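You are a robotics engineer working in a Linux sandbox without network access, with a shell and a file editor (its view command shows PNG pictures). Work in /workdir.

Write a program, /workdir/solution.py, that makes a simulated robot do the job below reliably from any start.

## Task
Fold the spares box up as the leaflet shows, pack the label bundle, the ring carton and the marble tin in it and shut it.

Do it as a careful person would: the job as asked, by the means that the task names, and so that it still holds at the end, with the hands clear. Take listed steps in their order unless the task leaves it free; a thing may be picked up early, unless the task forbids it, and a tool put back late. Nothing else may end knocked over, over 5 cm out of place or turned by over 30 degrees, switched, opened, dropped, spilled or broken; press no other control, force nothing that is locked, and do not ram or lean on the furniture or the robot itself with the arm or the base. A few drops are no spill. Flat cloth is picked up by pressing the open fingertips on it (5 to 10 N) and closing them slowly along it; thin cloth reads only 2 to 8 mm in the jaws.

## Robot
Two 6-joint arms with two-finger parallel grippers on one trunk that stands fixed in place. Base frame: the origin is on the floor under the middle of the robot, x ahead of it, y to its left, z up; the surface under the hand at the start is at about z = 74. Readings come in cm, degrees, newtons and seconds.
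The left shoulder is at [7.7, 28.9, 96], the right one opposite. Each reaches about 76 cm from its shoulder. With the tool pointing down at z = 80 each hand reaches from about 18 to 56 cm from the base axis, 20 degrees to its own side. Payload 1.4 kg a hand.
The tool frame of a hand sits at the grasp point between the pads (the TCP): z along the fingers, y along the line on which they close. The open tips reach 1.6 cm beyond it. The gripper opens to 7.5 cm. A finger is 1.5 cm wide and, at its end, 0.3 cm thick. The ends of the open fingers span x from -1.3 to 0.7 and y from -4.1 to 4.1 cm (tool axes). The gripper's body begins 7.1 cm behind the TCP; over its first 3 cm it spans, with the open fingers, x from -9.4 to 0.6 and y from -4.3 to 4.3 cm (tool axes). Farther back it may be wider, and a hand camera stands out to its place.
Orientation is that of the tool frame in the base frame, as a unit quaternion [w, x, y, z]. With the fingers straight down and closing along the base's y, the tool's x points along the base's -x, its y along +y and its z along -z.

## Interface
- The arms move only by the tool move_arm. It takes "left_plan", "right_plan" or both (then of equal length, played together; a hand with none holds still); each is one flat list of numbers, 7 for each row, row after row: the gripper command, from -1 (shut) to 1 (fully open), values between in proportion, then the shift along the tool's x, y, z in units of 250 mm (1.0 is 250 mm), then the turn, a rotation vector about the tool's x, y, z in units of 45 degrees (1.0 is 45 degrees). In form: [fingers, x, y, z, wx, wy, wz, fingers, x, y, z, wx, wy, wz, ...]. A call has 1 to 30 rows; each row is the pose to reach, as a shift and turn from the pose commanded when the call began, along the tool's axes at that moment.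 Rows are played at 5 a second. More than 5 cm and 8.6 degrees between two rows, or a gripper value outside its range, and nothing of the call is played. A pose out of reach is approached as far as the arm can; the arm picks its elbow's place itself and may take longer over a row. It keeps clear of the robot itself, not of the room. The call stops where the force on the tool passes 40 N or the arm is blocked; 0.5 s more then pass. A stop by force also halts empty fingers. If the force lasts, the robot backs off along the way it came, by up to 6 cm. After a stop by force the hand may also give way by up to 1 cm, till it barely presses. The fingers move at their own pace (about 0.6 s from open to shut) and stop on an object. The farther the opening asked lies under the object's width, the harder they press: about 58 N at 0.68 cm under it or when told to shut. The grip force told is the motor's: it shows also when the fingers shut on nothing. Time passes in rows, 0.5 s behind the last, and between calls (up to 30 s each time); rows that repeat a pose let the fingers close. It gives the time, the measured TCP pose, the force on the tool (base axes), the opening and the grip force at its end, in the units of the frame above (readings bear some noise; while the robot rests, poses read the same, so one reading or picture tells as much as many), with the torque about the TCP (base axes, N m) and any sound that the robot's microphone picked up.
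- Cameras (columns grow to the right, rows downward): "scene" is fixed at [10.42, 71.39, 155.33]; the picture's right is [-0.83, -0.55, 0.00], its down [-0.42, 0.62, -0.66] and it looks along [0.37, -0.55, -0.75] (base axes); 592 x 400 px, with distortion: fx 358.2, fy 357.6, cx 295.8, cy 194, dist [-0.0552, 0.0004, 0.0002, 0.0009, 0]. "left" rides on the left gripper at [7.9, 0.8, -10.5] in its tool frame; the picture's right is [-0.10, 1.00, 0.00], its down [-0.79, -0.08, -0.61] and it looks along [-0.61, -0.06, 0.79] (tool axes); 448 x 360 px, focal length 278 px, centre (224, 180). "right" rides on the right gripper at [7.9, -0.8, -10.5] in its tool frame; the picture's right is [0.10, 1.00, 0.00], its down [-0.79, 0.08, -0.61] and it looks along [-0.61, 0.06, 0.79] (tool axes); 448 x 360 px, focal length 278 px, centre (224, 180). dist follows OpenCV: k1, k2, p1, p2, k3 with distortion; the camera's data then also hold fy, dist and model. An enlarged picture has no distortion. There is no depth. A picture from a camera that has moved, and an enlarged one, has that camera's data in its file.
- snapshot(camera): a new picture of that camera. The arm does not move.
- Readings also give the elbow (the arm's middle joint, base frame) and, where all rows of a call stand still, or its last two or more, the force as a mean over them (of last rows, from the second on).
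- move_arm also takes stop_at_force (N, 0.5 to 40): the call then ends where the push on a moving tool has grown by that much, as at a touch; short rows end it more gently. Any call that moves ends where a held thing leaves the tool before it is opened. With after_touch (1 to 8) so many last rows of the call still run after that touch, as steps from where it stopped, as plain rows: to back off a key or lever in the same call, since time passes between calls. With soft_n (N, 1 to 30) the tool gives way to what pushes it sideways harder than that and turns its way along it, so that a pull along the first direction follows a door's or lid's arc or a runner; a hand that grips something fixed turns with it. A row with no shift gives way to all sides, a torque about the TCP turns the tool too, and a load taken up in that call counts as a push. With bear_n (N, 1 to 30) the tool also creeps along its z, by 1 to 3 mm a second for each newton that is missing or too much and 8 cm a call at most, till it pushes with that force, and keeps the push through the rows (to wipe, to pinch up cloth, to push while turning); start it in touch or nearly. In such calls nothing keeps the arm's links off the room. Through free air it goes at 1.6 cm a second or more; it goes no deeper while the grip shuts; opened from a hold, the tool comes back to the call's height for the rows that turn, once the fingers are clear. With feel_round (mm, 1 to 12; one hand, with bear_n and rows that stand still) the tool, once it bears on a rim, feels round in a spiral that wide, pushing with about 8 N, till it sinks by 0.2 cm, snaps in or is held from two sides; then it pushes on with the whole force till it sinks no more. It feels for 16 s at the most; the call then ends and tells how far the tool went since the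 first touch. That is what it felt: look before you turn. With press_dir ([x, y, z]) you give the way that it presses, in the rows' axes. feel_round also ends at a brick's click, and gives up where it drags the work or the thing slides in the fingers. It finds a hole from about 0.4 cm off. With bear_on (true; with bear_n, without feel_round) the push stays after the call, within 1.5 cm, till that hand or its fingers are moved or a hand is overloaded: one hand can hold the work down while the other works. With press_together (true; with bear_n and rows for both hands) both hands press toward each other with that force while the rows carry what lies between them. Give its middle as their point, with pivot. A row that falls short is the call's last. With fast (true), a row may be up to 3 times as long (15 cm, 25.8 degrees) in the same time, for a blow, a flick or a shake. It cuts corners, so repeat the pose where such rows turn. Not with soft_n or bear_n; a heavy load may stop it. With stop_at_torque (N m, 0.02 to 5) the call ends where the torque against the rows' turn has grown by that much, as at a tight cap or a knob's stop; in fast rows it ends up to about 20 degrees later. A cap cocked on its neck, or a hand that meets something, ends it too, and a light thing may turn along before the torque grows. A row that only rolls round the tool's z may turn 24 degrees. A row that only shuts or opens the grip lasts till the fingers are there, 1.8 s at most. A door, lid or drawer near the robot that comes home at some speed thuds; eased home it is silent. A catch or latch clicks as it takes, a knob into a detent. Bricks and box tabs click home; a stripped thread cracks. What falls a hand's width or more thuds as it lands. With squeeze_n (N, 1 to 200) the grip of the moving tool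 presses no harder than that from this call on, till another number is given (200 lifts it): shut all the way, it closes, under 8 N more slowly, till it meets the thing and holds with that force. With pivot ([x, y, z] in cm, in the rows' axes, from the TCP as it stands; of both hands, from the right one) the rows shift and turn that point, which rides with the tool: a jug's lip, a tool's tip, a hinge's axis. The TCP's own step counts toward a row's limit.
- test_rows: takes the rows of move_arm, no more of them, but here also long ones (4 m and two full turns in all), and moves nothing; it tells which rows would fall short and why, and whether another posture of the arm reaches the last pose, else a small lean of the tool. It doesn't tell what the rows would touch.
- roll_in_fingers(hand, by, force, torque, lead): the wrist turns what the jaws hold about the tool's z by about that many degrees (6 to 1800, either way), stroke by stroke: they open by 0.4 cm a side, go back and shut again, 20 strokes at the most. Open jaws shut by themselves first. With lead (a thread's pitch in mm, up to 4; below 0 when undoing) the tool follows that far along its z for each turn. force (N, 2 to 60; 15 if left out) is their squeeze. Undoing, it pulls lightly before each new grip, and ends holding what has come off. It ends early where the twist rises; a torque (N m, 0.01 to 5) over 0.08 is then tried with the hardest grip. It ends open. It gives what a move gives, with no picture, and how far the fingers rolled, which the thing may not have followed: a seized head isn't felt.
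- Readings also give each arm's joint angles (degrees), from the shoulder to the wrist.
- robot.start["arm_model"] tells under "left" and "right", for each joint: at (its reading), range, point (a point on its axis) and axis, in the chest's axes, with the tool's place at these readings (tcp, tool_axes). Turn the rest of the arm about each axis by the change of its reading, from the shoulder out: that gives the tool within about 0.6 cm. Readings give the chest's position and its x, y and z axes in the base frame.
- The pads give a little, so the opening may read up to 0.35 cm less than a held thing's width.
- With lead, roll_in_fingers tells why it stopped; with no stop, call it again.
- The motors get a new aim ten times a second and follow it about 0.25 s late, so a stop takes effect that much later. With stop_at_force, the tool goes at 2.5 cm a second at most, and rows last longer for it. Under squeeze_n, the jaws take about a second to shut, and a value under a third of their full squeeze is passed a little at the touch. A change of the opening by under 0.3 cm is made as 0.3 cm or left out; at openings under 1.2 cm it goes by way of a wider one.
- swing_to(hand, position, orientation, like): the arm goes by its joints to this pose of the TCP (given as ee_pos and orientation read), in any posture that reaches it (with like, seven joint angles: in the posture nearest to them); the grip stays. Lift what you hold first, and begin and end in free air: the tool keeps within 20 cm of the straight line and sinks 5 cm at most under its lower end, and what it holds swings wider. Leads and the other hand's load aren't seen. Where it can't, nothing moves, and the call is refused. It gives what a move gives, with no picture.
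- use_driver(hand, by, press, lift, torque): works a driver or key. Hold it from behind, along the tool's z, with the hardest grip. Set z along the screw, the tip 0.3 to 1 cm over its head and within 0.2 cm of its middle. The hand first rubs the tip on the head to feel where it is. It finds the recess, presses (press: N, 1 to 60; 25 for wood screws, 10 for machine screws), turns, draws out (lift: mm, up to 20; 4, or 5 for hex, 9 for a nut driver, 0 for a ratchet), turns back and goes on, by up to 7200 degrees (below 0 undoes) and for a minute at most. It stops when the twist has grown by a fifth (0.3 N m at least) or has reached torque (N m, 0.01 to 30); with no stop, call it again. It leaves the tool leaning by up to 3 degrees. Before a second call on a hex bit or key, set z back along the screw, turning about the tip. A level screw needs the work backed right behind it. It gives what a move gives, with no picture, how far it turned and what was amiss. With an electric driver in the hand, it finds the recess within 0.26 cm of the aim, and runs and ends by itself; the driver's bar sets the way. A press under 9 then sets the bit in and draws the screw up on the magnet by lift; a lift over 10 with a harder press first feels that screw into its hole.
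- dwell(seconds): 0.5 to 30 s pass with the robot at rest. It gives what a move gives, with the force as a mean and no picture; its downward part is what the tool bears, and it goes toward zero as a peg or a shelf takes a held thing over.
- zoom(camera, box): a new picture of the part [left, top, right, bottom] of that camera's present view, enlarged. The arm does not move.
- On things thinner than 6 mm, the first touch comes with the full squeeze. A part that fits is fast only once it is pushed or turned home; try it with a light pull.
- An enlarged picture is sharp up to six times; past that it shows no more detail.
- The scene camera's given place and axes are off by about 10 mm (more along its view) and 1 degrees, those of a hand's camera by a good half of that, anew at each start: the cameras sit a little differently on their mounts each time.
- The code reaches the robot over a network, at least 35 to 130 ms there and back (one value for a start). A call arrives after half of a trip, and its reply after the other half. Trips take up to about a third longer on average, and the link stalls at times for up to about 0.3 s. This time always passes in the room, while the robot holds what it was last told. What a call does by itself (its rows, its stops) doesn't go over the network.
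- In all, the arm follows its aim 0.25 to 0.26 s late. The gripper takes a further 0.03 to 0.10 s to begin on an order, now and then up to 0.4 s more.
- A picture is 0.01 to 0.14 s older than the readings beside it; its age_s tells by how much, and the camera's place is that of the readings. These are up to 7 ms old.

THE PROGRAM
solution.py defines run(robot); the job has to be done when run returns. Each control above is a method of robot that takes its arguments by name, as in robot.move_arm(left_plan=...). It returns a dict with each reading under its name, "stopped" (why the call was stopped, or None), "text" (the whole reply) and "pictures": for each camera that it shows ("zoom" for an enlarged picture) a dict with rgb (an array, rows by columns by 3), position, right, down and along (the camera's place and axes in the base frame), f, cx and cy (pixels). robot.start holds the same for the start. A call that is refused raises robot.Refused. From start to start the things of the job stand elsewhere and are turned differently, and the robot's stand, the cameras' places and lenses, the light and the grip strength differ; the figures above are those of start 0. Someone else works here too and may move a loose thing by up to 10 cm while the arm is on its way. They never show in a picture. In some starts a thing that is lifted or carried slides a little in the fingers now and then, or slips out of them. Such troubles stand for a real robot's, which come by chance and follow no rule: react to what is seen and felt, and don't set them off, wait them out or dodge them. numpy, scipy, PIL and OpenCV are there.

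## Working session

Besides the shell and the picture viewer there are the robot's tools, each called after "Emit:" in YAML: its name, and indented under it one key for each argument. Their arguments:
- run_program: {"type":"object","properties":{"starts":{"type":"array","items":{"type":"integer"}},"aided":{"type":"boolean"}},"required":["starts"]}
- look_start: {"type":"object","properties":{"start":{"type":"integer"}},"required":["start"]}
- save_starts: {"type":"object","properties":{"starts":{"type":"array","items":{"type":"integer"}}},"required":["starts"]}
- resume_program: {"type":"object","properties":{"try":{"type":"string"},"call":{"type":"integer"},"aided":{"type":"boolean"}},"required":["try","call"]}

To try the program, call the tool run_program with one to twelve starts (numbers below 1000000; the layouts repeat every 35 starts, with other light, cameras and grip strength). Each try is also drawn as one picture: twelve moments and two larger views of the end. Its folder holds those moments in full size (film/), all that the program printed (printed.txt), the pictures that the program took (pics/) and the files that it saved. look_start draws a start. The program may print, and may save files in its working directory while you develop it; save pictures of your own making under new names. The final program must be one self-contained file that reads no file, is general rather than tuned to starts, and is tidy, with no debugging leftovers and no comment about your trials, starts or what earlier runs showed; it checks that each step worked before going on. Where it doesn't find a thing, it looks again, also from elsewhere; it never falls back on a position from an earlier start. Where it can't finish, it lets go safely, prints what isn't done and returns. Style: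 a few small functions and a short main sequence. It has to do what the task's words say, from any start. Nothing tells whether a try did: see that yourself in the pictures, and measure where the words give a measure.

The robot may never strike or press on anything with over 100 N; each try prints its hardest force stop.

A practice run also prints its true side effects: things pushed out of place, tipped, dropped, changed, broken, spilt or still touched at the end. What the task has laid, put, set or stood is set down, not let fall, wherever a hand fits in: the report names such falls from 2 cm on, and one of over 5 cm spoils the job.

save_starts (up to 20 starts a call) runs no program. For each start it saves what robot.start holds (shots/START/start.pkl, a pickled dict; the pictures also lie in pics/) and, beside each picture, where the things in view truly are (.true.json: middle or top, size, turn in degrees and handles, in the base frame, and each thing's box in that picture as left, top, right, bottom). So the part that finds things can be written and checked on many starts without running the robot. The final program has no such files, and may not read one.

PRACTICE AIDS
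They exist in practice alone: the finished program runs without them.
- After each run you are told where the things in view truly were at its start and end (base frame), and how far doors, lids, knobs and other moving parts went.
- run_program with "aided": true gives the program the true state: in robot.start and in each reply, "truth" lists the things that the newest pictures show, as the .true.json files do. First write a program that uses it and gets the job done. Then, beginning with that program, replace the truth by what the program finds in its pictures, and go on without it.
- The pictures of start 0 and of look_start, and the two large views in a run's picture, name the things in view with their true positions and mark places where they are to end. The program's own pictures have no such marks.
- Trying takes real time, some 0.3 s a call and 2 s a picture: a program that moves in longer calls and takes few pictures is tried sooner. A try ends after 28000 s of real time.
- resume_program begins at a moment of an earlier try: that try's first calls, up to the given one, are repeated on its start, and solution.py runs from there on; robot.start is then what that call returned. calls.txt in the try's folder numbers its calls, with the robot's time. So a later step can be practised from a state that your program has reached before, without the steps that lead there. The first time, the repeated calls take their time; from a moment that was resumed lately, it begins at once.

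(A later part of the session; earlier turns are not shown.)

```bash
cd /workdir; cat parts/5_fold.py
```

```text
# ---------------------------------------------------------------- folding

def hinge_frame(bench, name, along):
    """A frame on the table under a flat panel's hinge: x away from the panel, y along the hinge."""
    panel = PANELS[name]
    axis = np.array([*panel.axis, 0.0])
    return bench.box @ Frame(np.column_stack([np.cross(axis, UP), axis, UP]), (*panel.hinge, 0) + along * axis)


def aside(bench, arm, goal):
    """A waypoint like goal, but on the arm's own side of the box, out of the other hand's way."""
    x, y, z = goal.tool.t
    y = max(y, bench.box.t[1] + 14) if arm.side == "left" else min(y, bench.box.t[1] - 17)
    place = np.array([np.clip(x, 30, 44), y, max(z, TABLE + 11)])
    swing = bearing(place - SHOULDER[arm.side]) - bearing(goal.tool.t - SHOULDER[arm.side])
    return Way(Frame(turn(swing * UP) @ goal.tool.R, place), goal.width, np.zeros(3), 3)


def come_in(bench, arm, *route, **options):
    bench.move(arm, aside(bench, arm, route[0]), *route, **options)


def let_go(bench, *arms, height=7.5):
    """Ease the hands' push, take them straight up to a height over the table, and then aside."""
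    routes = {}
    for arm in arms:
        here, goal = arm.tool, arm.goal
        above = Way(Frame(t=max(0, TABLE + height - arm.tip()[2]) * UP) @ here, goal.width, np.zeros(3), 1.5)
        routes[arm] = [*[Way(here, goal.width, goal.push * share, 1) for share in (0.6, 0.3, 0)], above, aside(bench, arm, above)]
    bench.move_both(routes, in_step=True)


def hold_down(bench, arm, spot, roll, force, width=5.0, lean=0, toward=None, brace=(0, 0)):
    """Press the card to the table at a spot (box frame) with the fingertips, and stay so."""
    point, roll = bench.box((*spot, CARD)[:3]), bench.box.yaw + roll
    R = reaching(arm, point, roll, roll + 180 if toward is None else bench.box.yaw + toward, lean)
    come_in(bench, arm, way(point + 9 * UP, R, width), way(point + 2 * UP, R, width), way(point, R, width, push=-3 * UP, step=0.7),
            *[way(point, R, width, push=bench.box.R @ (*brace, -force) * share) for share in (0.5, 0.75, 1, 1)])


class Lever:
    """The rear finger of an open hand at work on a panel, placed by its distance from the hinge and its height."""

    def __init__(self, bench, arm, name, along, length, roll, effort, grip, lean=8):
        self.bench, self.arm, self.hinge, self.flat = bench, arm, hinge_frame(bench, name, along), bench.angles.get(name, 0) < 9
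        self.length, self.roll, self.effort, self.grip, self.lean, self.finger = length, roll, effort, grip, lean, -np.sign(roll)

    def at(self, u, z, forward=0, up=0, step=1.0, width=OPEN, lean=0):
        R = self.hinge.R @ pointing(self.roll, self.lean + lean)
        return way(self.hinge(u, 0, z), R, width, self.finger, self.hinge.R @ (forward, 0, up), step)

    def tip(self):
        return self.hinge.inv(self.arm.tip(self.finger))[::2]

    def move(self, *route):
        self.bench.move(self.arm, *route)

    def meet_edge(self):
        """Set the fingertip on the table and bring its pad hard against the panel's edge."""
        at, length = self.at, self.length
        self.move(at(-1.1 - length, 1.3), *[at(-1.1 - length, 0, 0, -3, 0.5)] * 2)
        u, z = self.tip()
        floor, press = (z, -2) if z > -0.6 else (-0.9, 0)
        for forward in (6, 8, 9):
            self.move(*[at(u + 0.5, floor, forward * share, press) for share in (0.5, 1, 1)])
            u = self.tip()[0]
            if u > -0.7 - length:
                break
        self.move(*[at(u, floor - 0.3, self.grip * share, 1.5 * press) for share in (0.6, 0.9, 0.9)])

    def pry(self, end):
        """Lift the flat panel to the angle end by the friction of the pad on its edge; gives the height to which it held."""
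        at, length, grip, lift, angle = self.at, self.length, self.grip, 0.6 * self.effort, 0
        self.meet_edge()
        u, z = self.tip()
        shift = u + length

        def on_edge(angle):
            c, s, up = np.cos(np.radians(angle)), np.sin(np.radians(angle)), np.interp(angle, (0, 2, 12), (-1.5, 1, lift))
            return at(shift - length * c, z + length * s, grip * c + up * s, up * c - 0.7 * grip * s)

        for stage in np.split(end * np.linspace(0, 1, 24) ** 1.3, (13, 19)):
            self.move(*map(on_edge, stage))
            u, rise = self.tip() - (0, z)
            if np.hypot(min(u - shift, 0), rise) < length - 1.1 or u - shift > 1.5 - length * np.cos(np.radians(stage[-1])):
                self.move(at(u - 1, 4.5))
                break
            angle = np.degrees(np.arcsin(np.clip(rise / length, 0, 0.9)))
            shift, lift = u + length * np.cos(np.radians(angle)), lift + np.clip(0.15 * (stage[-1] - angle), -1, 1)
        self.hinge = self.hinge @ Frame(t=(np.clip(shift - 0.3, -1.5, 1.5), 0, 0))
        self.move(at(-1.2 - length, 0.6 * self.tip()[1]))
        return length * np.sin(np.radians(angle))

    def behind(self, angle, force, step=0.8):
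        """The waypoint at which the finger, from behind the panel, holds it at this angle."""
        c, s, late = np.cos(np.radians(angle)), np.sin(np.radians(angle)), np.clip((angle - 45) / 40, 0, 1)
        edge = np.array([-self.length * c, max(self.length * s - 1.3, 0.1)])
        face = (self.length - 1.1) * np.array([-c, s]) + (-0.15 * s, CARD / 2 - 0.15 * c)
        along = np.interp(angle, (25, 60), (5, 0))
        return self.at(*(edge + late * (face - edge)), force * s + along * c, force * c - along * s / 2, step,
                       np.interp(angle, (45, 85, 140, 170), (OPEN, 3, 3, 2)), np.interp(angle, (85, 160), (0, 14)))

    def angle(self):
        u, z = self.tip()
        return np.degrees(np.arctan2(z - CARD / 2, -u))

    def loosen(self, end=42):
        """Pry the panel up, if it is still flat, till its edge stays off the table."""
        if not self.flat:
            come_in(self.bench, self.arm, self.at(-0.9 - self.length, 9, step=2.5), self.at(-0.9 - self.length, 2, step=1.5))
            return self
        come_in(self.bench, self.arm, self.at(2 - self.length, 8, step=2.5, width=3), self.at(1 - self.length, 3.5, step=2, width=5))
        if not any(self.pry(end) > 2.2 for attempt in range(3)):
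            raise Stuck("the finger slips off the card's edge")
        return self

    def fold(self, end):
        """Fold the loosened panel to the angle end, hold it there, and let it spring back."""
        force, done = self.effort, min(88, end - 15)
        angles = [angle for angle in (6, 9, 12, 15, 19, 24, 30, 37, 45, 52, 60, 67, 74, 81) if angle < done]
        self.move(self.at(-0.9 - self.length, 0.1), *[self.behind(angle, force * min(1, angle / 60)) for angle in (*angles, done, done)])
        for goal in (*np.linspace(done, end, 3)[1:], end):
            force += np.clip(0.2 * (done - self.angle()), -2, 2)
            self.move(*[self.behind(angle, force) for angle in (*np.linspace(done, goal, 4)[1:], goal)])
            done = goal
        self.bench.wait(1)
        self.move(*[self.behind(end * (0.55 + 0.45 * share), 0.5 * force * share, 1.2) for share in np.linspace(1, 0, 6)])


def fold_side(bench, s, end):
    if s < 0:
        hold_down(bench, bench.left, (6, 0), 260, 18, 0, 28, 255, (-5, 0))
        Lever(bench, bench.right, ("side", s), -4.5, 5.3, -90, 5.3, 10.5).loosen().fold(end)
    else:
        hold_down(bench, bench.right, (-4.5, 1), 275, 18, 0, 30, 50, (3, 0))
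        Lever(bench, bench.left, ("side", s), -3, 5.3, 90, 5.3, 10.5).loosen().fold(end)
    let_go(bench, bench.left, bench.right)


def ear_ways(s, e, angle):
    """The directions (box frame) along an ear at this angle, and in which it swings on."""
    c, n = np.cos(np.radians(angle)), np.sin(np.radians(angle))
    return np.array([-s * n, e * c, 0]), np.array([-s * c, -e * n, 0])


def fold_back_ear(bench, s, end):
    """Sweep a back ear round with the outer fingertip, pushing low so that its side stays upright."""
    def at(angle, rise=0.0, gap=0.0, step=0.8):
        along, ahead = ear_ways(s, 1, angle)
        lean, z, width = (np.interp(angle, (0, 50, 120), values) for values in ((3, 6, 20), (1.3, 1.4, 1.8), (5.5, 3.5, 3)))
        R = pointing(268, lean, bearing(ahead))
        point = (s * 10.15, 7.57, z + rise) + 4.3 * along - (CARD / 2 + gap) * ahead - R @ (0.6, -0.25 * s * (angle > 90), 0)
        return way(bench.box(point), bench.box.R @ R, width, -s, 1.5 * bench.box.R @ ahead * (gap == 0), step)

    hold_down(bench, bench.right, (2, -16), 180, 10)
    swing_ear(bench, bench.left, at, end)


FINGER = np.array([(x, y, -h) for h, back, thick in ((0, -0.7, 0.25), (1.5, -2.3, 0.5)) for x in (0.6, back) for y in (0, thick)])


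def fold_front_ear(bench, s, end):
    """Sweep a front ear round with the inner finger and pinch it toward its side, which the back ear props up."""
    R = reaching(bench.right, bench.box(s * 9, -4, 4), bench.box.yaw + 270, bench.box.yaw + (65 if s > 0 else 90), 10, 15)
    offsets = FINGER * (1, s, 1) @ R.T @ bench.box.R

    def at(angle, rise=0.0, gap=0.0, step=0.8):
        along, ahead = ear_ways(s, -1, angle)
        reach = np.interp(angle, (0, 90, 140), (5.0, 4.2, 4.2))
        point = (s * 10.15, -7.57, 3.5 + 0.7 * rise) + reach * along - (np.max(offsets @ ahead) + CARD / 2 + gap) * ahead
        width = np.clip(10.15 - s * point[0] + np.interp(angle, (80, 125), (2.2, CARD / 2)), 2.0, OPEN)
        return way(bench.box(point), R, width, s, 2 * bench.box.R @ ahead * (gap == 0 and angle < 110), step)

    hold_down(bench, bench.left, (-2, 15), 190, 10)
    swing_ear(bench, bench.right, at, end)


def swing_ear(bench, arm, at, end):
    """Take an ear well past square, as it springs back, along the waypoints that at gives for its angles."""
    come_in(bench, arm, at(0, 6.5, 2, 2.5), at(0, gap=2, step=1.5), *map(at, range(0, 46, 15)))
    bench.move(arm, *map(at, (60, 75, 90, 90)))
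    bench.move(arm, *map(at, np.linspace(102, end, 5)), at(end), at(end))
    bench.wait(1)
    bench.move(arm, *[at(angle, gap=0.1, step=1.2) for angle in np.linspace(end, 70, 5)], at(70, 6.5, 0.3, 1.5))
    let_go(bench, bench.left, bench.right, height=9)


def slope(angle):
    """The direction (inward, up) of a panel that is folded by this angle."""
    return np.array([-np.cos(np.radians(angle)), np.sin(np.radians(angle))])


class Front:
    """The right hand at work on the front wall and its rolled rim; places are (inward, up) from the wall's hinge."""

    def __init__(self, bench, arm):
        self.bench, self.arm, self.hinge = bench, arm, hinge_frame(bench, "front", 2)

    def at(self, place, lean, width, finger=0, push=(0, 0), step=0.8):
        R = self.hinge.R @ turn((0, -lean, 0)) @ pointing(90, 12, -90)
        return way(self.hinge(place[0], 0, place[1]), R, width, finger, self.hinge.R @ (push[0], 0, push[1]), step)

    def move(self, *route, **options):
        self.bench.move(self.arm, *route, **options)

    @staticmethod
    def on_inner(front, top, inner, length):
        return (0, CARD / 2) + 5.33 * slope(front) + 0.69 * slope(front + top) + length * slope(front + top + inner)

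    def raise_wall(self):
        """Push the loosened wall up with the back of a finger."""
        def behind(angle, force):
            return self.at(8.3 * slope(angle), np.interp(angle, (40, 80), (40, 25)), 1.5, 1, force * slope(min(angle + 120, 200)))

        self.move(self.at((-13, 3), 40, 1.5, 1, step=2), self.at((-12, 1.8), 40, 1.5, 1), self.at((-9, 2), 40, 1.5, 1),
                  *[behind(angle, 3) for angle in (*range(17, 95, 7), 94)])
        self.move(*[behind(angle, 0) for angle in (85, 72, 60, 50)], self.at((-9, 9), 25, 1.5, 1, step=2))

    def crease_rim(self):
        """Pinch the inner wall and twist it while pressing down, so that the rim's creases give and not the one below."""
        def holding(front, top, inner, share=0.0, width=0, length=2.7, step=0.8):
            return self.at(self.on_inner(front, top, inner, length), 90 - front - top - inner, width, 0, share * np.array([-3, -13]), step)

        come_in(self.bench, self.arm, self.at((-6, 13), 8, 6, step=2), self.at((-5.1, 6.8), 8, 6))
        self.move(*[self.at((-5.1, 6.8), 8, 0)] * 5, squeeze_n=35)
        self.move(holding(25, 38, 15, 0.4), holding(5, 42, 30, 0.9), holding(0, 43, 35, 1))
        for inner in (55, 70, 85):
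            self.move(*[holding(0, 43, angle, 1) for angle in (inner - 10, inner, inner)])
        self.move(holding(0, 35, 55, 0.7), holding(30, 28, 42))
        self.move(*[holding(30, 28, 42, 0, 4)] * 3, holding(30, 28, 42, 0, 4, 7.5, 1.5))

    def roll(self):
        """Stand the wall up with the outer finger, and take the inner wall down over the ears with the inner one."""
        def standing(front, lean, width, force):
            return self.at((0, CARD / 2) + 4.3 * slope(front) - 0.15 * slope(front + 90), lean, width, -1, force * slope(front + 90))

        def rolling(total, force, forward=0):
            inner = max(total - 180, 8)
            tip = self.on_inner(88, total - 88 - inner, inner, 4.0) - 0.15 * slope(total + 90)
            height = np.interp(total, (180, 215, 245, 270), (3.8, 2.5, 1.8, 1.5))
            span = tip - (-0.4, height)
            return self.at(tip, bearing(span), np.linalg.norm(span), 1, force * slope(np.interp(total, (230, 270), (270, 300))) + (forward, 0))

        come_in(self.bench, self.arm, self.at((-8, 9), 30, OPEN, -1, step=2), self.at((-6.5, 3), 35, OPEN, -1, step=1.5), standing(20, 35, OPEN, 0))
        self.move(*[standing(front, lean, OPEN, 0.04 * front) for front, lean in ((35, 35), (50, 38), (65, 44), (78, 52), (85, 52))])
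        self.move(*[standing(85, 52, width, 3.4) for width in (6.8, 6.1, 6.1)])
        for stage in (((150, 0, 3), (160, 1.5, 2), (170, 3, 1)), ((180, 5, 0), (184, 6, 0)), ((175, 2, 1.5), (168, 1.5, 1.5)),
                      ((180, 5, 0), (190, 8, 0), (197, 8, 0)), ((205, 8, 0), (215, 8, 0)), ((225, 7, 0), (235, 6, 0)), ((247, 5, 0), (260, 3, 0))):
            self.move(*[rolling(*step) for step in (*stage, stage[-1])])


    def square_up(self):
        """Squeeze the two walls together, which squares the rim and brings the tabs over their slots."""
        for lean in (0, -4, -5):
            self.move(*[self.at((0.35, 1.0), lean, 0)] * 6, squeeze_n=200)
        self.move(*[self.at((0.35, 1.0), 0, 4)] * 4, self.at((0.35, 8), 0, 4))


def hold_floor(bench):
    hold_down(bench, bench.left, (-2.5, 1.5), 230, 18, 0, 25, 285, (0, -3))


def raise_front(bench):
    hold_floor(bench)
    Lever(bench, bench.right, "front", 2, 11.2, 90, 3.4, 13).loosen()
    Front(bench, bench.right).raise_wall()
    let_go(bench, bench.left, bench.right, height=11)


def crease_front(bench):
    park(bench, bench.right)
    Front(bench, bench.left).crease_rim()
    let_go(bench, bench.left, height=11)


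def roll_front(bench):
    hold_floor(bench)
    front = Front(bench, bench.right)
    front.roll()
    front.square_up()
    let_go(bench, bench.left, bench.right, height=9)


def latch_front(bench):
    """Press on the front wall's rim; tells whether both tabs were heard to click home."""
    rim, R = bench.box(0, -7.4, 5.7), bench.box.R @ pointing(90)
    park(bench, bench.right)
    come_in(bench, bench.left, way(rim + 3 * UP, R, 5), way(rim + 0.8 * UP, R, 5, step=0.7))
    heard = bench.move(bench.left, *[way(rim, R, 5, push=-force * UP) for force in np.repeat((5, 10, 16, 24, 32), 3)])
    let_go(bench, bench.left, height=10)
    return heard.count("click") >= 2
```

```bash
cd /workdir; cat parts/3_ctl.py parts/8_job.py
```

```text
# ---------------------------------------------------------------- moving the arms

OPEN = 7.5
TIP = 1.6
MOST_GIVE = 11.8
STIFFNESS = np.array([80.0, 80.0, 80.0, 12.0, 10.0, 10.0])
FLAW_SPREAD = np.array([2, 2, 2, 3.5, 3, 3] + [0.7] * 3 + [0.6] * 3 + [1.2, 1.2, 0.5, 0.4])
Way = namedtuple("Way", "tool width push step", defaults=[np.zeros(3), 1.0])


def way(point, R, width=OPEN, finger=0, push=(0, 0, 0), step=2.5):
    """A waypoint with a fingertip (finger -1 or 1 along the tool's y; 0 for their middle) at a point.

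    There the hand is to push with the given force; it gets there in rows of step cm.
    """
    return Way(Frame(R, point - R @ (0, finger * width / 2, TIP)), width, np.asarray(push, float), step)


def pose_in(reply, side):
    w, x, y, z = reply[side + "_orientation"]
    return Frame(Rotation.from_quat([x, y, z, w]).as_matrix(), reply[side + "_ee_pos"])


def outreach(joints):
    return (UPPER_ARM * np.sin(np.radians(joints[1])) + FOREARM * np.sin(np.radians(joints[1] + joints[2] - CRANK))) / 40


def bent(joints, flaws):
    """How far the true joint angles lie from their readings."""
    return flaws[:6] + np.eye(6)[1] * (0.9 + flaws[15]) * outreach(joints)


def true_tool(side, joints, flaws):
    return Frame(t=flaws[12:15]) @ chain(side, joints + bent(joints, flaws))[0]


class Arm:
    """One arm: its readings, its commanded pose and the flaws that set the true hand apart from the readings.

    The flaws are six joint offsets, the camera's shift and turn on its mount, the arm's shift and its sag.
    """

    def __init__(self, side, start):
        self.side, self.flaws, self.slack = side, np.zeros(len(FLAW_SPREAD)), np.zeros(6)
        self.mount = pose_in(start, side).inv @ stated_camera(start["pictures"][side])
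        self.read(start)
        self.restart()

    def read(self, reply):
        self.joints = joints_for(self.side, pose_in(reply, self.side))
        self.width, self.force = reply[self.side + "_gripper_width"], np.array(reply[self.side + "_force"])

    def restart(self):
        """Take the present pose as the commanded one."""
        self.command = chain(self.side, self.joints)[0]
        self.goal = Way(self.tool, self.width, np.zeros(3), 1.0)

    @property
    def tool(self):
        return true_tool(self.side, self.joints, self.flaws)

    @property
    def camera(self):
        return self.tool @ nudged(self.mount, self.flaws[6:12])

    def tip(self, finger=0):
        return self.tool(0, finger * self.width / 2, TIP)

    def unwound(self, route):
        """The route with a waypoint halfway through each big turn, so that the wrist goes the way round that it can."""
        ways = []
        for start, goal in zip([self.goal, *route], route):
            if np.linalg.norm(turned(start.tool.R.T @ goal.tool.R)) > 100:
                halfway = chain(self.side, (joints_for(self.side, start.tool) + joints_for(self.side, goal.tool)) / 2)[0]
                ways.append(goal._replace(tool=Frame(halfway.R, (start.tool.t + goal.tool.t) / 2)))
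            ways.append(goal)
        return ways

    def counts(self, route):
        """The number of rows for each leg of a route."""
        legs = [(start.tool.inv @ goal.tool, goal.step) for start, goal in zip([self.goal, *route], route)]
        return [int(max(np.linalg.norm(leg.t), np.linalg.norm(turned(leg.R)) / 2.7) / step) + 1 for leg, step in legs]

    def rows(self, route, counts):
        """Commanded poses that lead along the route, with the joints' friction and give allowed for."""
        rows, reached = [(self.command, self.goal.width)], self.joints
        for goal, count in zip(route, counts):
            start, self.goal = self.goal, goal
            for share in np.arange(1, count + 1) / count:
                joints = joints_for(self.side, Frame(t=-self.flaws[12:15]) @ start.tool.toward(goal.tool, share))
                joints -= bent(joints, self.flaws)
                self.slack, reached = np.clip(self.slack + (joints - reached) / 0.2, -1, 1), joints
                tool, axes, points = chain(self.side, joints)
                torques = np.cross(axes, tool(0, 0, TIP) - points) @ (start.push + share * (goal.push - start.push)) / 100
                friction = np.array([0.25, 0.3 + 1.1 * outreach(joints), 0.75, 0.8, 0.8, 0.9])
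                give = np.degrees(torques / STIFFNESS)
                give *= MOST_GIVE / max(MOST_GIVE, *abs(give), np.linalg.norm(chain(self.side, joints + give)[0].t - tool.t))
                aim = joints + self.slack * friction + give
                aim, last = clear_of_chest(chain(self.side, np.clip(aim, LOWEST + 1, HIGHEST - 1))[0]), rows[-1][0]
                parts = int(max(np.linalg.norm(aim.t - last.t) / 4.9, np.linalg.norm(turned(last.R.T @ aim.R)) / 8.5)) + 1
                rows += [(last.toward(aim, k / parts), start.width + share * (goal.width - start.width))
                         for k in range(1, parts + 1)]
        return rows[1:]

    def plan(self, rows):
        numbers = []
        for pose, width in rows:
            step = self.command.inv @ pose
            numbers += [np.clip(2 * width / OPEN - 1, -1, 1), *step.t / 25, *turned(step.R) / 45]
        self.command = rows[-1][0]
        return [float(number) for number in numbers]


class Bench:
    """The robot, with what is known of the box: its place and its hinge angles."""

    def __init__(self, robot):
        self.robot, self.box, self.angles, self.stopped = robot, None, {}, False
        self.left, self.right = Arm("left", robot.start), Arm("right", robot.start)

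    def take(self, reply):
        for arm in (self.left, self.right):
            arm.read(reply)
        return reply

    def move(self, arm, *route, **options):
        return self.move_both({arm: arm.unwound(route)}, **options)

    def move_both(self, routes, in_step=False, **options):
        counts = {arm: arm.counts(route) for arm, route in routes.items()}
        rows = {arm: arm.rows(route, np.max(list(counts.values()), 0) if in_step else counts[arm])
                for arm, route in routes.items()}
        count, told = max(map(len, rows.values())), ""
        for first in range(0, count, 30):
            plans = {arm.side + "_plan": arm.plan((own + own[-1:] * count)[first:min(first + 30, count)])
                     for arm, own in rows.items()}
            reply = self.take(self.robot.move_arm(**plans, **options))
            if reply["stopped"] or "short by" in reply["text"]:
                for arm in (self.left, self.right):
                    arm.restart()
                self.stopped = True
                raise Stuck(reply["stopped"] or "a pose was out of reach")
            told += reply["text"]
        return told

    def recover(self):
        """After a stop the robot's aim is known only roughly: lift the hands and give it a new one."""
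        if self.stopped:
            arms, self.stopped = (self.left, self.right), False
            self.move_both({arm: [Way(Frame(t=max(TABLE + 12 - arm.tip()[2], 0) * UP) @ arm.tool, arm.width)] for arm in arms})
            for arm in arms:
                arm.restart()
                x, y, z, w = Rotation.from_matrix(arm.command.R).as_quat()
                self.take(self.robot.swing_to(hand=arm.side, position=arm.command.t.tolist(), orientation=[w, x, y, z]))

    def wait(self, seconds):
        return self.take(self.robot.dwell(seconds=seconds))

    def picture(self, camera):
        return self.robot.snapshot(camera=camera)["pictures"][camera]

    def look(self, arm):
        """A picture from a hand's camera, with that camera's true frame and the part that the hand leaves clear."""
        picture = self.picture(arm.side)
        return dict(picture, camera=arm.camera, clear=past_fingers(picture, arm.tool.inv @ arm.camera, arm.width))


# ---------------------------------------------------------------- the job

def achieve(bench, what, done, step, y=18, tries=4):
    """Repeat a step, with a look at the box after each time, till it is seen to be done."""
    for attempt in range(tries):
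        if done():
            return
        try:
            step()
        except Stuck as why:
            print(f"Trying again to {what}: {why}")
            bench.recover()
            let_go(bench, bench.left, bench.right, height=12)
        survey(bench, y)
    if not done():
        raise Stuck(f"couldn't {what}")


def crease(bench, name, fold, least, end, y=18):
    """Fold a panel so far that it stays at the angle least or more; each time a little farther."""
    def step():
        nonlocal end
        rest = bench.angles.get(name, 0)
        end = min(end + (least + 3 - rest) * 1.5 * (rest > least - 20), 178)
        bench.angles[name] = rest
        fold(end)

    achieve(bench, f"fold the {name if isinstance(name, str) else name[0]}", lambda: bench.angles.get(name, 0) >= least, step, y)


def line_up(bench, y, x=37.5, yaw=0):
    """Slide the box to where the next step needs it, unless it lies there."""
    target = on_table(x, y, yaw)

    def step():
        slide(bench, {bench.left: (0, 24), bench.right: (0, 0 if bench.angles.get("front", 0) > 5 else -12)}, target)
        let_go(bench, bench.left, bench.right)

    achieve(bench, "slide the box into place", lambda: np.linalg.norm((bench.box.t - target.t) * (1, 0.5, 0)) < 1.3
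            and abs(bench.box.yaw - yaw) < 4, step, 18 if y > 10 else 27)


def fold_sides(bench):
    for s in (-1, 1):
        line_up(bench, 15)
        crease(bench, ("side", s), lambda end: fold_side(bench, s, end), 82, 158)
    line_up(bench, 15)


def fold_ears(bench):
    for s in (-1, 1):
        crease(bench, ("ear", s, 1), lambda end: fold_back_ear(bench, s, end), 84, 166)
    for s in (-1, 1):
        crease(bench, ("ear", s, -1), lambda end: fold_front_ear(bench, s, end), 78, 158)


def fold_front(bench):
    achieve(bench, "raise the front wall", lambda: bench.angles.get("front", 0) > 15, lambda: raise_front(bench))
    achieve(bench, "crease the front wall's rim", lambda: bench.angles.get("top", 0) > 30, lambda: crease_front(bench), tries=2)
    achieve(bench, "roll the inner wall in", lambda: bench.angles.get("top", 0) + bench.angles.get("inner", 0) > 165, lambda: roll_front(bench))
    if not latch_front(bench):
        raise Stuck("the front wall's tabs didn't click home")
    survey(bench)


def fold_lid_panels(bench):
    for name, least, end in ((("wing", -1), 87, 174), (("wing", 1), 87, 174), ("flap", 48, 106)):
        crease(bench, name, lambda end: fold_lid_panel(bench, name, end), least, end, 33)
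```

```bash
cd /workdir; cat dev.py mock.py last.sh brief.sh; cat parts/4z_survey.py; cat parts/6_lid.py
```

```text
import sys,pickle,numpy as np,cv2,traceback,time
import core; from core import *
np.set_printoptions(precision=2,suppress=True,linewidth=200)
_log=open('log.txt','w')
def log(*a): print(*a,file=_log,flush=True)
def fm(v): return ','.join('%.1f'%x for x in v)
class D: truth={}; verbose=True; last=None; n0=0
def short(n): return ''.join(w[0] for w in n.split())+('d' if n=='lid' else '')
def tru(r):
    T={t['name'].replace('spares box ',''):t for t in r.get('truth',[])}
    if T: D.now=T; D.truth.update(T)
def angs():
    x=D.now.get('spares box'); s=f"[{fm(x['centre'][:2])} {x['yaw']:g}{' T%g'%x['tilt'] if x['tilt'] else ''}] " if x else ''
    ch=[]
    for n,t in D.now.items():
        if 'now' in t and abs(t['now']-D.shown.get(n,0))>0.9: ch.append(short(n)+'=%.0f'%t['now']); D.shown[n]=t['now']
    if s==D.shown.get(0): s=''
    elif s: D.shown[0]=s
    return s+' '.join(ch)
D.shown={}; D.now={}
_take=Bench.take; _mb=Bench.move_both; _pic=Bench.picture; _wait=Bench.wait
def ideal(a):
    j=joints_for(a.side,a.goal.tool); return j-bent(j,a.flaws)
def take(b,r):
    tru(r); D.last=r; _take(b,r)
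    for l in r['text'].split('\n'):
        if any(w in l.lower() for w in ('click','thud','sound','crack','heard')): log('SOUND',l[:150])
    if MOCK:
        for a in (b.left,b.right): a.joints=ideal(a)
    return r
def caller():
    f=sys._getframe(2)
    while f.f_code.co_name=='move': f=f.f_back
    return f.f_code.co_name[:9]
def mb(b,routes,**k):
    try: told=_mb(b,routes,**k)
    except Stuck as e: log('STUCK',str(e)[:200],[l[-110:] for l in D.last['text'].split('\n') if 'short' in l]); why(b,routes); raise
    if D.verbose and b.box is not None and caller() not in ('survey','park'):
        log(D.n0+b.robot._n,caller(),*[f"{a.side[0]} {fm(b.box.inv(a.tip()))} e{fm(b.box.R.T@(a.tip()-a.goal.tool(0,0,TIP)))} F{','.join('%.0f'%v for v in b.box.R.T@a.force)} w{a.width:.1f}" for a in routes],angs())
    return told
D.rows={}; _plan=Arm.plan
def plan(a,rows): D.rows[a.side]=rows; return _plan(a,rows)
Arm.plan=plan
def why(b,routes):
    import re,coll; m=re.search(r'\(row (\d+): the arm would meet',D.last['text'])
    if not m: return
    P={a.side:(D.rows[a.side][int(m.group(1))-1] if a in routes else D.rows[a.side][-1])[0] for a in (b.left,b.right)}
    log('model gap',coll.dist(*[coll.parts(h,P[h].t,P[h].R,7.5) for h in P]),*[h[0]+' '+fm(P[h].t)+' j'+fm(joints_for(h,P[h])) for h in P])
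def pic(b,c):
    r=b.robot.snapshot(camera=c); tru(r); p=r['pictures'][c]
    D.pics.append(dict(cam=c,pic=p,camera=getattr(b,c).camera if c!='scene' else None,box=b.box,angles=dict(b.angles),truth=dict(D.now),n=D.n0+b.robot._n,hands={a.side:(a.tool,a.width) for a in (b.left,b.right)}))
    x=angs()
    if x and D.verbose: log('  pic',x)
    return p
def wait(b,s):
    r=_wait(b,s)
    if D.verbose: log('wait',angs())
    return r
D.pics=[]
Bench.take=take; Bench.move_both=mb; Bench.picture=pic; Bench.wait=wait
def see(b,tag='',c=(0,0,3),r=20):
    p=D.scene; Y=stated_camera(p).inv(b.box(*c)); u,v=pixels(p,Y); w=p['f']*r/Y[2]
    x=b.robot.zoom(camera='scene',box=[int(max(0,u-w)),int(max(0,v-w*.67)),int(min(592,u+w)),int(min(400,v+w*.67))]); tru(x)
    if not MOCK: D.pics.append(dict(cam='zoom',pic=x['pictures']['zoom'],box=b.box,angles=dict(b.angles),truth=dict(D.truth),n=D.n0+b.robot._n,hands={a.side:(a.tool,a.width) for a in (b.left,b.right)}))
    log('see',tag,angs())
def state(tag=''): log(tag,{short(n):round(t['now']) for n,t in D.truth.items() if abs(t.get('now',0))>.9})
def save(b,tag):
    r=b.robot; b.robot=None; n=D.n0+r._n; pickle.dump((b,D.scene,n,D.truth),open(f'ck_{tag}.pkl','wb')); b.robot=r; log('CK',tag,n)
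def load(robot,path,call=None):
    b,D.scene,n,D.truth=pickle.load(open('/workdir/'+path,'rb')); b.robot=robot; b.stopped=False; D.n0=(call or n)-robot._n; b.take(robot.start); return b
def fresh(robot):
    D.scene=robot.start['pictures']['scene']; tru(robot.start); D.n0=-robot._n; return Bench(robot)
def truebox(b):
    t=D.truth['spares box']; return on_table(*t['centre'][:2],t['yaw'])
def guard(f):
    def run(robot):
        try: f(robot)
        except Exception: log(*[f'{f.name}:{f.lineno}' for f in traceback.extract_tb(sys.exc_info()[2])][1:],repr(sys.exc_info()[1])[:200])
        pickle.dump(D.pics,open('pics.pkl','wb'))
    return run
def mockup(b):
    import os
    b.box=on_table(float(os.environ.get('XC',37.5)),float(os.environ.get('YC',15)),0); park(b,b.left,b.right)
    if not os.environ.get('FF'): core.STIFFNESS[:]=1e9
MOCK=sys.argv[0].endswith('mock.py')

NAMES={'front wall':'front','wall top':'top','inner wall':'inner','back wall':'back','lid':'lid'}
def tname(n):
    w=n.split(); sg=-1 if 'left' in w else 1
    if 'side' in w: return ('side',sg)
    if 'ear' in w: return ('ear',sg,-1 if 'front' in w else 1)
    if 'wing' in w: return ('wing',sg)
    if 'flap' in w: return 'flap'
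    return NAMES.get(n)
def tangles(T=None): return {tname(n):t['now'] for n,t in (T or D.truth).items() if 'now' in t and tname(n)}
def cheat(b,tag=''):
    if MOCK: return
    see(b,tag)
    if not hasattr(b,'off'): b.off=b.box@truebox(b).inv; log('off',fm(b.box.t-truebox(b).t),b.box.yaw-truebox(b).yaw)
    b.box=b.off@truebox(b); b.angles=tangles()

def measure_cheat(b,pics):
    if MOCK: return
    for p in D.pics[-len(pics):]: p['survey']=True
    v=D.verbose; D.verbose=False; x=b.robot.zoom(camera='scene',box=[0,0,592,400]) if False else None
    if not hasattr(b,'off'): b.off=b.box@truebox(b).inv; log('off',fm(b.box.t-truebox(b).t),b.box.yaw-truebox(b).yaw)
    b.box=b.off@truebox(b); b.angles=tangles(); D.now=dict(D.truth); D.verbose=v
    for p,q in zip(D.pics[-len(pics):],pics): p['true']=(b.box,dict(b.angles)); p['pic']=q
    D.shown=dict(D.seen); log(D.n0+b.robot._n,'survey',angs()); D.seen=dict(D.shown)
D.seen={}
"""kinematic stand-in for the robot: checks reach, row sizes, hand-hand, hand-chest and hand-table clearance"""
import sys,pickle,json,os,glob,importlib.util,numpy as np
from scipy.spatial.transform import Rotation as Rot
sys.path.insert(0,'/workdir')
from kin import *; import coll
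class Refused(Exception): pass
class Mock:
    Refused=Refused
    def __init__(s,n,start=None):
        s.start=start or pickle.load(open(f'/workdir/shots/{n}/start.pkl','rb')); s.pics=pickle.load(open(f'/workdir/shots/{n}/start.pkl','rb'))['pictures']
        T={}
        for f in glob.glob(f'/workdir/shots/{n}/pics/*.true.json'):
            t=json.load(open(f)); T.update({x['name']:x for x in (t if isinstance(t,list) else t['things'])})
        s.start['truth']=list(T.values()); s._n=0; s.P={}; s.w={}
        for h in BASE:
            q=s.start[h+'_orientation']; s.P[h]=(np.array(s.start[h+'_ee_pos']),Rot.from_quat([*q[1:],q[0]]).as_matrix()); s.w[h]=s.start[h+'_gripper_width']
    def reply(s):
        r={k:v for k,v in s.start.items()}; r['text']=''; r['stopped']=None
        for h in BASE:
            q=Rot.from_matrix(s.P[h][1]).as_quat(); r[h+'_ee_pos']=list(s.P[h][0]); r[h+'_orientation']=[q[3],*q[:3]]; r[h+'_gripper_width']=s.w[h]
        return r
    def move_arm(s,left_plan=None,right_plan=None,**kw):
        s._n+=1; pl={h:np.reshape(v,(-1,7)) for h,v in (('left',left_plan),('right',right_plan)) if v is not None}
        P0=dict(s.P); bad={}
        def note(k,v,*a):
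            if k not in bad or v<bad[k][0]: bad[k]=(round(float(v),1),*a)
        n=len(next(iter(pl.values())))
        for i in range(n):
            for h,v in pl.items():
                p0,R0=P0[h]; p=p0+R0@v[i,1:4]*25; R=R0@Rot.from_rotvec(v[i,4:]*np.pi/4).as_matrix()
                if np.linalg.norm(p-s.P[h][0])>5.001 or np.degrees(Rot.from_matrix(s.P[h][1].T@R).magnitude())>8.6: note('STEP '+h,-1,i)
                s.P[h]=(p,R); s.w[h]=(v[i,0]+1)*3.75
                m=margin(h,p,R)
                if m<2: note('limit '+h,m,i,np.round(p,0),None if ik(h,p,R) is None else ik(h,p,R).round())
            if i%2 and i<n-1: continue
            A={h:coll.parts(h,*s.P[h],s.w[h]) for h in BASE}
            d=coll.dist(A['left'],A['right'],bool(os.environ.get('FF')))
            if d[0]<float(os.environ.get("GAP",1.2)): note('hands',d[0],i,*d[1:])
            for h in pl:
                for k,X in A[h].items():
                    if k[0]!='f' or k=='fore':
                        if X[:,2].min()<75.5 and not os.environ.get("FF"): note('table '+h,X[:,2].min()-74,i,k)
                    Y=X[(abs(X[:,1])<42)&(X[:,2]>83)&(X[:,2]<93)]
                    if len(Y) and Y[:,0].min()<16.2 and k!='fore': note('chest '+h,Y[:,0].min(),i,k,Y[Y[:,0].argmin()].round())
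        for k,v in bad.items(): print('call',s._n,k,*v)
        return s.reply()
    def snapshot(s,camera): s._n+=1; r=s.reply(); r['pictures']={camera:s.pics[camera]}; return r
    def zoom(s,camera,box): return s.snapshot(camera)
    def dwell(s,seconds): s._n+=1; return s.reply()
if __name__=='__main__':
    os.makedirs('/workdir/tmp',exist_ok=True); os.chdir('/workdir/tmp')
    for n in sys.argv[1:]:
        sp=importlib.util.spec_from_file_location('solution','/workdir/solution.py'); m=importlib.util.module_from_spec(sp); sp.loader.exec_module(m)
        r=Mock(int(n)); m.run(r); print('start',n,'calls',r._n)
d=$(ls -d /workdir/runs/* | tail -1); cat $d/log.txt
if [ -n "$1" ]; then python3 /workdir/mont.py $1 $2 $(ls $d/pics/*.png | grep -v '/000_' | tail -n ${3:-12}); fi
# brief.sh N: key lines of the last N runs
for d in $(ls -d /workdir/runs/* | tail -${1:-1}); do echo "== $d"; grep -E "survey [^lr]|STUCK|SOUND|CK|Stuck|Error|found|laid|off|^ \{|NOTE" $d/log.txt | cut -c1-${2:-170}; cat $d/printed.txt | cut -c1-150; done
def look_down(bench, arm, y):
    """The waypoint from which a hand's camera looks down on the box, from beyond its own end."""
    point, s = bench.box(0, y, 17), 1 if arm.side == "left" else -1
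    return way(point, reaching(arm, point, bench.box.yaw + 180 - 80 * s, bearing(bench.box(6, y - 10 * s, 0) - point) if s > 0 else None, 16), 0, step=3)


def survey(bench, y=18):
    """Look at the box with both hands' cameras, and update its place and hinge angles."""
    views = {bench.left: y, bench.right: -14} if y else {bench.right: -14}
    bench.move_both({arm: arm.unwound([look_down(bench, arm, y)]) for arm, y in views.items()})
    measure_box(bench, [bench.look(arm) for arm in views])


def lift_lid(bench, end):
    """Bend the creases at the back so far that the lid stays off the table."""
    lever = Lever(bench, bench.left, "back", -2, 24.45, -90, 2.0, 6)
    bench.move(bench.left, lever.at(-24, 10, step=3, width=3))
    hold_down(bench, bench.right, (3, -1), 270, 16, 0, 28, 90, (0, 2))
    lever.loosen(end)
    let_go(bench, bench.left, bench.right, height=12)


def bend_lid_panel(bench, name):
    """Lay a finger under a wing or the flap, press the lid down, and lift the finger till the crease gives."""
    spot, lean, toward, inward, holding = {
        ("wing", -1): ((-12.5, 23), 30, 0, 0, ((1, 19.5), 190, 17.5, 0, 38, 80)),
        ("wing", 1): ((13.7, 23.2), 52, -68, 180, ((2, 17.5), 190, 17, 0, 35, 80)),
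        "flap": ((0, 29.8), 48, -80, -90, ((-3, 19.5), 190, 17, 0, 35, 80))}[name]
    R, back, inward = bench.box.R @ pointing(toward - 90, lean, toward), -heading(toward) * lean / 50, heading(inward)

    def at(shift, push=np.zeros(3), step=1.0):
        return way(bench.box(np.r_[spot, 0.2] + shift), R, OPEN, 1, bench.box.R @ push, step)

    bench.move(bench.left, at(6 * back + 9 * UP, step=3), at(6 * back + UP, step=2), at(3 * back + 0.3 * UP, step=1.5), at(0.3 * UP), at(0, -2 * UP))
    hold_down(bench, bench.right, *holding)
    for share in (0.4, 0.7, 1):
        bench.move(bench.left, *[at(share * (0.9 * inward + 1.2 * UP), share * (5 * inward + 4 * UP - back))] * 2)
    bench.move(bench.left, at(0.5 * UP, 2 * UP), at(0.3 * UP), at(3 * back + 0.3 * UP), at(6 * back + UP, step=2))
    let_go(bench, bench.left, bench.right, height=10)


def fold_lid_panel(bench, name, end):
    """Fold a wing or the flap right over onto the lid, so that it springs back to a little past square."""
    holding, along, *working = {
        ("wing", -1): (((1, 19.5), 190, 17.5, 0, 38, 80, (-3, 1)), 23, -90, 4.5, 10),
        ("wing", 1): (((-4, 17.5), 350, 16, 0, 15, 65, (3, 1)), -19.7, 90, 4.5, 9),
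        "flap": (((-3, 19.5), 150, 16, 0, 35, 80, (0, 4)), -3, -90, 5.0, 10)}[name]
    lever = Lever(bench, bench.left, name, along, 4.45, *working)
    bench.move(bench.left, lever.at(-3, 13, step=3, width=3))
    hold_down(bench, bench.right, *holding)
    lever.loosen().fold(end)
    let_go(bench, bench.left, bench.right, height=11)


def on_lid(angle, length):
    """A place (inward, up from the back wall's hinge) on the lid when it has swung by this angle; the wall goes first."""
    return (0, CARD / 2) + 5.29 * slope(min(angle, 90)) + length * slope(angle)


def behind_lid(bench, angle, force=2.0, shift=(0, 0), step=1.2):
    """The waypoint at which the shut fingers hold the lid at this angle from outside."""
    hinge, stand_off = hinge_frame(bench, "back", 0), np.interp(angle, (20, 60, 90, 170), (3.0, 1.2, 0.3, CARD / 2))
    u, z = on_lid(angle, np.interp(angle, (20, 55, 90), (13.2, 12.2, 9.0))) - np.interp(angle, (135, 150), (0, 1.5)) * slope(angle) - stand_off * slope(angle + 90) + shift
    forward, up = force * slope(angle + 90)
    R = hinge.R @ pointing(-90, np.interp(angle, (60, 100, 150), (45, 32, 38)))
    return way(hinge(u, 0, z), R, 0, 0, hinge.R @ (forward, 0, up), step)


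def raise_lid(bench):
    """Stand the back wall and the lid up, and let them spring back."""
    bench.move(bench.left, behind_lid(bench, 13, 0, (-8, 10), 3), behind_lid(bench, 13, 0, (-6, 0.5), 2))
    hold_down(bench, bench.right, (3, -1), 270, 16, 0, 28, 90, (0, 2))
    bench.move(bench.left, behind_lid(bench, 13, 0))
    bench.move(bench.left, *[behind_lid(bench, angle) for angle in (*range(20, 91, 10), 90)])
    bench.move(bench.left, *[behind_lid(bench, angle, 0) for angle in (75, 60, 45)], behind_lid(bench, 45, 0, (-5, 0), 2), behind_lid(bench, 45, 0, (-6, 8), 3))
    let_go(bench, bench.right)


def astride(bench, angle, flap, force=0.0, gap=0.0, shift=(0, 0), step=0.8):
    """The waypoint at which the right hand has one finger on the lid and the other on its flap, at these angles."""
    hinge, inward = hinge_frame(bench, "back", 0), slope(angle + flap + 90)
    tip = on_lid(angle, 14.73) + 3.0 * slope(angle + flap) - (CARD / 2 + gap) * inward + shift
    span = on_lid(angle, np.interp(flap, (55, 105), (12.5, 10.8))) - CARD / 2 * slope(angle + 90) + shift - tip
    R = hinge.R @ turn((0, bearing(span * (-1, 1)), 0)) @ pointing(-90, 20, 90)
    forward, up = -force * slope(angle) - (0, 1.5 * (shift == (0, 0)))
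    return way(hinge(tip[0], 0, tip[1]), R, np.linalg.norm(span), -1, hinge.R @ (forward, 0, up), step)


def backing(bench, force, shift=(0, 0), step=0.8):
    """The waypoint at which the left hand's shut fingers hold the back wall upright."""
    hinge = hinge_frame(bench, "back", 0)
    return way(hinge(shift[0] - 0.45, 0, 4.2 + shift[1]), hinge.R @ pointing(-90, 38), 0, 0, hinge.R @ (force, 0, -0.5 * force), step)


def pressing(bench, angle, force, step=0.8):
    hinge, (u, z) = hinge_frame(bench, "back", 0), on_lid(angle, 12.3) + (0, CARD / 2)
    return way(hinge(u, 0, z), hinge.R @ turn((0, 5, 0)) @ pointing(-90, 20, 90), 5.5, 1, -force * UP, step)


def shut_lid(bench):
    left, right = bench.left, bench.right
    hold_down(bench, right, (10.5, -3.2, 5.45), 180, 10, 0, 43, 90)
    bench.move(left, behind_lid(bench, 40, 0, (-5, 5), 3), behind_lid(bench, 40, 0, (-3, 0), 2), *[behind_lid(bench, angle) for angle in range(40, 101, 10)])
    bench.move(left, *[behind_lid(bench, angle) for angle in (110, 120, 130, 138)])
    here = right.tool
    bench.move(right, Way(here, 0, np.zeros(3), 0.5), Way(Frame(t=bench.box.R @ (1, -3, 3)) @ here, 0, np.zeros(3), 1),
               Way(Frame(t=bench.box.R @ (0, -10, 8)) @ here, 0, np.zeros(3), 2))
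    bench.move(left, *[behind_lid(bench, angle) for angle in (146, 152)])
    bench.move(right, astride(bench, 150, 50, 0, 1, (6, 1.5), 2), astride(bench, 150, 50, 0, 1, (1, 1.5), 1.5), astride(bench, 156, 50, 0, 0.3))
    bench.move(left, behind_lid(bench, 152, 0, (-1, 1.5)), backing(bench, 0, (-3, 4), 1.5), backing(bench, 0, (-3, 0.5), 1.5), backing(bench, 1))
    for angle, flap, force in ((156, 65, 2), (156, 80, 4), (157, 92, 5.5), (159, 104, 7), (163, 104, 7), (167, 102, 6)):
        bench.move_both({left: [backing(bench, force + 1)] * 2, right: [astride(bench, angle, flap, force)] * 2}, in_step=True)
    bench.move_both({left: [backing(bench, 3)] * 2, right: [astride(bench, 167, 90, 0, 0.5), pressing(bench, 168, 2)]}, in_step=True)
    for angle, force in ((173, 4), (178, 6), (181, 8), (182, 12)):
        bench.move_both({left: [backing(bench, 3)] * 2, right: [pressing(bench, angle, force)] * 2}, in_step=True)
    bench.move_both({left: [backing(bench, 0), backing(bench, 0, (-2, 0))], right: [pressing(bench, 182, 8)] * 2}, in_step=True)
    bench.move(right, pressing(bench, 180, 0), pressing(bench, 172, 0))
    let_go(bench, left, right, height=14)
```

```bash
cd /workdir; ls runs/098_start0; ls runs/098_start0/film; wc -l runs/098_start0/log.txt; tail -n 45 runs/098_start0/log.txt | cut -c1-260
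```

```text
calls.txt
ck_cal.pkl
ck_ears.pkl
ck_sides.pkl
film
film.png
log.txt
pics
pics.pkl
printed.txt
solution.py
00_0s.png
01_27s.png
02_61s.png
03_88s.png
04_115s.png
05_148s.png
06_201s.png
07_252s.png
08_312s.png
09_389s.png
10_516s.png
11_621s.png
156 runs/098_start0/log.txt
213 crease_ri l -2.2,-11.8,2.8 e-0.2,0.3,0.1 F-1,5,18 w0.2 [38.6,14.1 2] wt=112
214 crease_ri l -2.1,-12.2,5.9 e-0.1,0.2,-0.2 F3,-3,-1 w0.2 [38.5,14.9 2] iw=8 wt=69 fw=22
215 crease_ri l -2.2,-11.8,10.8 e-0.2,-0.2,0.0 F-0,-0,-2 w4.0 iw=6 wt=58 fw=20
216 let_go l -1.1,14.1,11.0 e0.0,0.1,-0.0 F3,-0,0 w4.0 
219 survey [38.5,14.9 2] fw=20 wt=58 iw=6
221 come_in l -3.4,1.7,-0.0 e-0.9,0.2,-0.3 F-2,4,24 w0.0 
222 come_in r -2.2,-9.5,3.2 e-0.2,-0.6,-0.4 F-2,-3,1 w7.5 [38.5,14.9 1] fw=18
223 roll r -2.1,-7.0,6.7 e-0.1,-0.8,-0.7 F-3,-8,2 w7.5 fw=68
224 roll r -2.2,-7.3,6.3 e-0.2,-0.8,-0.5 F0,-8,6 w6.3 wt=66 rs=85
225 roll r -2.1,-7.1,4.9 e-0.1,-1.2,-0.2 F-3,-7,7 w5.8 iw=12 wt=89 fw=64 lfe=96 ls=83 rfe=90
226 roll r -2.1,-6.7,4.6 e-0.1,-0.8,0.0 F-3,-5,10 w5.7 iw=16 fw=70 lfe=106 ls=87 rfe=98 rs=88
227 roll r -2.0,-7.2,5.1 e-0.0,-1.3,-0.2 F2,-2,5 w5.8 iw=12 wt=90 fw=62 lfe=88 ls=86 rfe=86 rs=86
228 roll r -2.1,-7.1,4.1 e-0.1,-1.2,0.3 F-3,-4,12 w5.2 iw=78 wt=42 fw=68 ls=90 rfe=88 rs=90
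229 roll r -2.1,-6.9,4.0 e-0.1,-0.7,1.1 F-4,-6,14 w4.9 [38.5,14.9 2] iw=111 wt=9 fw=72 lfe=91 rfe=91
230 roll r -2.0,-6.7,3.9 e-0.0,-0.1,1.7 F-3,-4,14 w4.8 iw=116 wt=5 fw=76 lfe=94 ls=91 rfe=95 rs=92
231 roll r -2.0,-6.6,3.8 e0.0,0.9,2.2 F-5,-4,11 w4.8 iw=117 fw=79 lfe=96 rfe=96
232 square_up r -1.7,-6.7,4.0 e0.3,0.8,3.0 F1,2,9 w4.8 lfe=89 rfe=89
233 square_up r -1.8,-6.5,3.8 e0.2,1.0,2.8 F-5,-4,10 w4.8 wt=6 fw=80 rfe=92
234 square_up r -1.8,-6.5,3.8 e0.2,1.1,2.8 F-4,-4,10 w4.8 rfe=90
235 square_up r -1.5,-7.0,6.2 e0.5,0.5,-1.8 F-2,-2,-7 w4.8 [38.7,14.3 2 T7] wt=3 fw=75 bw=7
236 let_go l -2.7,13.6,9.2 e-0.2,0.0,-0.3 F3,1,-2 w0.0 r -2.2,-16.9,9.2 e-0.3,0.0,-0.2 F3,3,-1 w4.8 [39.1,4.0 -6 T10] wt=2 fw=74 ls=90 ld=2 rs=90 bw=2
  pic [35.8,4.2 81 T36] wt=-0 fw=59 lfe=87 rfe=87 ls=89 rs=89 lbe=90 rbe=91 bw=1 ld=-0
239 survey [35.8,4.2 81 T36] ls=89 lbe=90 bw=1 lfe=87 fw=59 wt=-0 rbe=91 rs=89 iw=118 rfe=87
STUCK stopped in row 5 (left hand): the force on the tool passed its limit at 40 N (the readings are from after the stop); the commanded pose is now the measured one []
242 recover l 8.4,4.4,11.5 e-0.0,0.3,-0.5 F-0,-1,-2 w0.0 r -5.6,-3.9,17.0 e0.3,0.1,0.1 F1,-0,1 w5.2 [34.4,-2.5 85 T40] iw=92 wt=12 fw=46 rs=85 lfe=84 ls=84 bw=23 rlw=9 ld=-24
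245 let_go l 14.1,5.8,11.7 e0.2,0.4,-0.3 F-2,-2,-0 w0.0 r -16.4,-5.5,16.7 e-0.1,0.1,-0.2 F2,-3,1 w5.2 [35.8,-2.4 89 T26] iw=72 wt=14 fw=45 bw=16
248 survey [35.8,-2.4 89 T26] ls=84 bw=16 lfe=84 fw=45 wt=14 ld=-28 rlw=9 rs=85 iw=72
250 come_in l 1.2,1.3,0.1 e3.7,-0.2,-0.1 F-1,4,20 w0.0 [36.7,-2.4 89] bw=-0 rfe=86 ld=-39
252 come_in r -6.1,-13.3,0.4 e-4.1,-4.4,-3.2 F-7,-6,15 w7.5 [36.7,-2.2 90] lfe=94 wt=69 iw=107 fw=27 rfe=94
253 roll r -3.9,-11.8,0.7 e-1.9,-5.7,-6.6 F-12,7,22 w7.4 lfe=98 wt=61 fw=30 rfe=98
254 roll r -3.7,-11.7,0.5 e-1.7,-5.2,-6.3 F-8,-3,19 w6.1 lfe=95 iw=110 ls=83 rfe=95
255 roll r -1.5,-9.6,0.8 e0.5,-3.6,-4.4 F-2,1,1 w5.5 [36.7,-2.1 90] fw=33 wt=60 lfe=101 rs=84 rfe=102
256 roll r -1.8,-7.4,2.5 e0.2,-1.5,-2.0 F4,-7,-1 w5.2 iw=111 fw=67 wt=56 lfe=145 rs=76 ls=75 rfe=146
257 roll r -1.0,-8.2,0.8 e1.0,-2.3,-4.4 F-2,2,9 w5.5 fw=48 iw=72 wt=28 lfe=84 rfe=86 rs=74 ls=73
STUCK stopped in row 9 (right hand): the held thing left the tool; the commanded pose is now the measured one []
259 recover l 1.3,1.3,11.5 e0.0,0.2,-0.5 F1,1,-2 w0.0 r -2.1,-6.6,11.7 e-0.4,0.2,-0.3 F-1,-0,-3 w5.0 [36.7,-2.4 89 T30] fw=36 iw=85 wt=17 lfe=80 rfe=82 ls=74 bw=7 ld=-25
262 let_go l 14.5,1.6,12.2 e0.1,-0.1,0.2 F-2,-1,-0 w0.0 r -17.0,-6.8,11.8 e-0.5,0.1,-0.2 F0,-5,0 w5.0 [37.1,-15.4 72 T24] fw=38 iw=86 wt=19 bw=11
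  pic [45.3,-9.1 149 T33] fw=54 iw=96 wt=17 lfe=108 rfe=107 ls=76 rs=76 bw=24 ld=-11
265 survey [45.3,-9.1 149 T33] ls=76 bw=24 lfe=108 fw=54 wt=17 ld=-11 rs=76 iw=96 rfe=107
STUCK a pose was out of reach ['ched as far as the arm can: row 18 (row 18: the arm would meet the other arm; short by 1.6 cm and 3.0 degrees)']
model gap (np.float64(-1.5440897419391573), 'fore', 'body') l 40.1,-1.4,78.0 j-54.1,82.9,23.0,87.0,22.9,42.1 r 49.4,-3.5,94.1 j36.0,31.6,77.6,51.7,-0.2,-117.0
267 recover l 6.8,-3.6,5.7 e-1.3,-0.7,-6.3 F-3,1,-2 w0.0 r -1.8,-7.7,17.5 e1.3,-0.1,-0.4 F-1,-1,-2 w4.8 [54.3,-9.5 145 T10] rs=84 rfe=86 iw=71 bw=15 wt=16 fw=43 lfe=84 ld=0
STUCK stopped in row 8 (left hand): the arm was blocked (arm near the other arm); the commanded pose is now the measured one ['oached as far as the arm can: row 8 (row 8: the arm would meet the other arm; short by 1.4 cm and 2.0 degrees)']
model gap (np.float64(-1.7868362832930986), 'wrist', 'body') l 41.3,-2.9,84.5 j-53.8,74.6,23.0,87.0,23.1,39.6 r 49.5,-6.9,94.3 j33.5,26.6,85.8,46.7,-2.5,-115.1
run:38 fold_front:1163 achieve:1116 let_go:734 mb:36 move_both:528 Stuck('stopped in row 8 (left hand): the arm was blocked (arm near the other arm); the commanded pose is now the measured one')
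```

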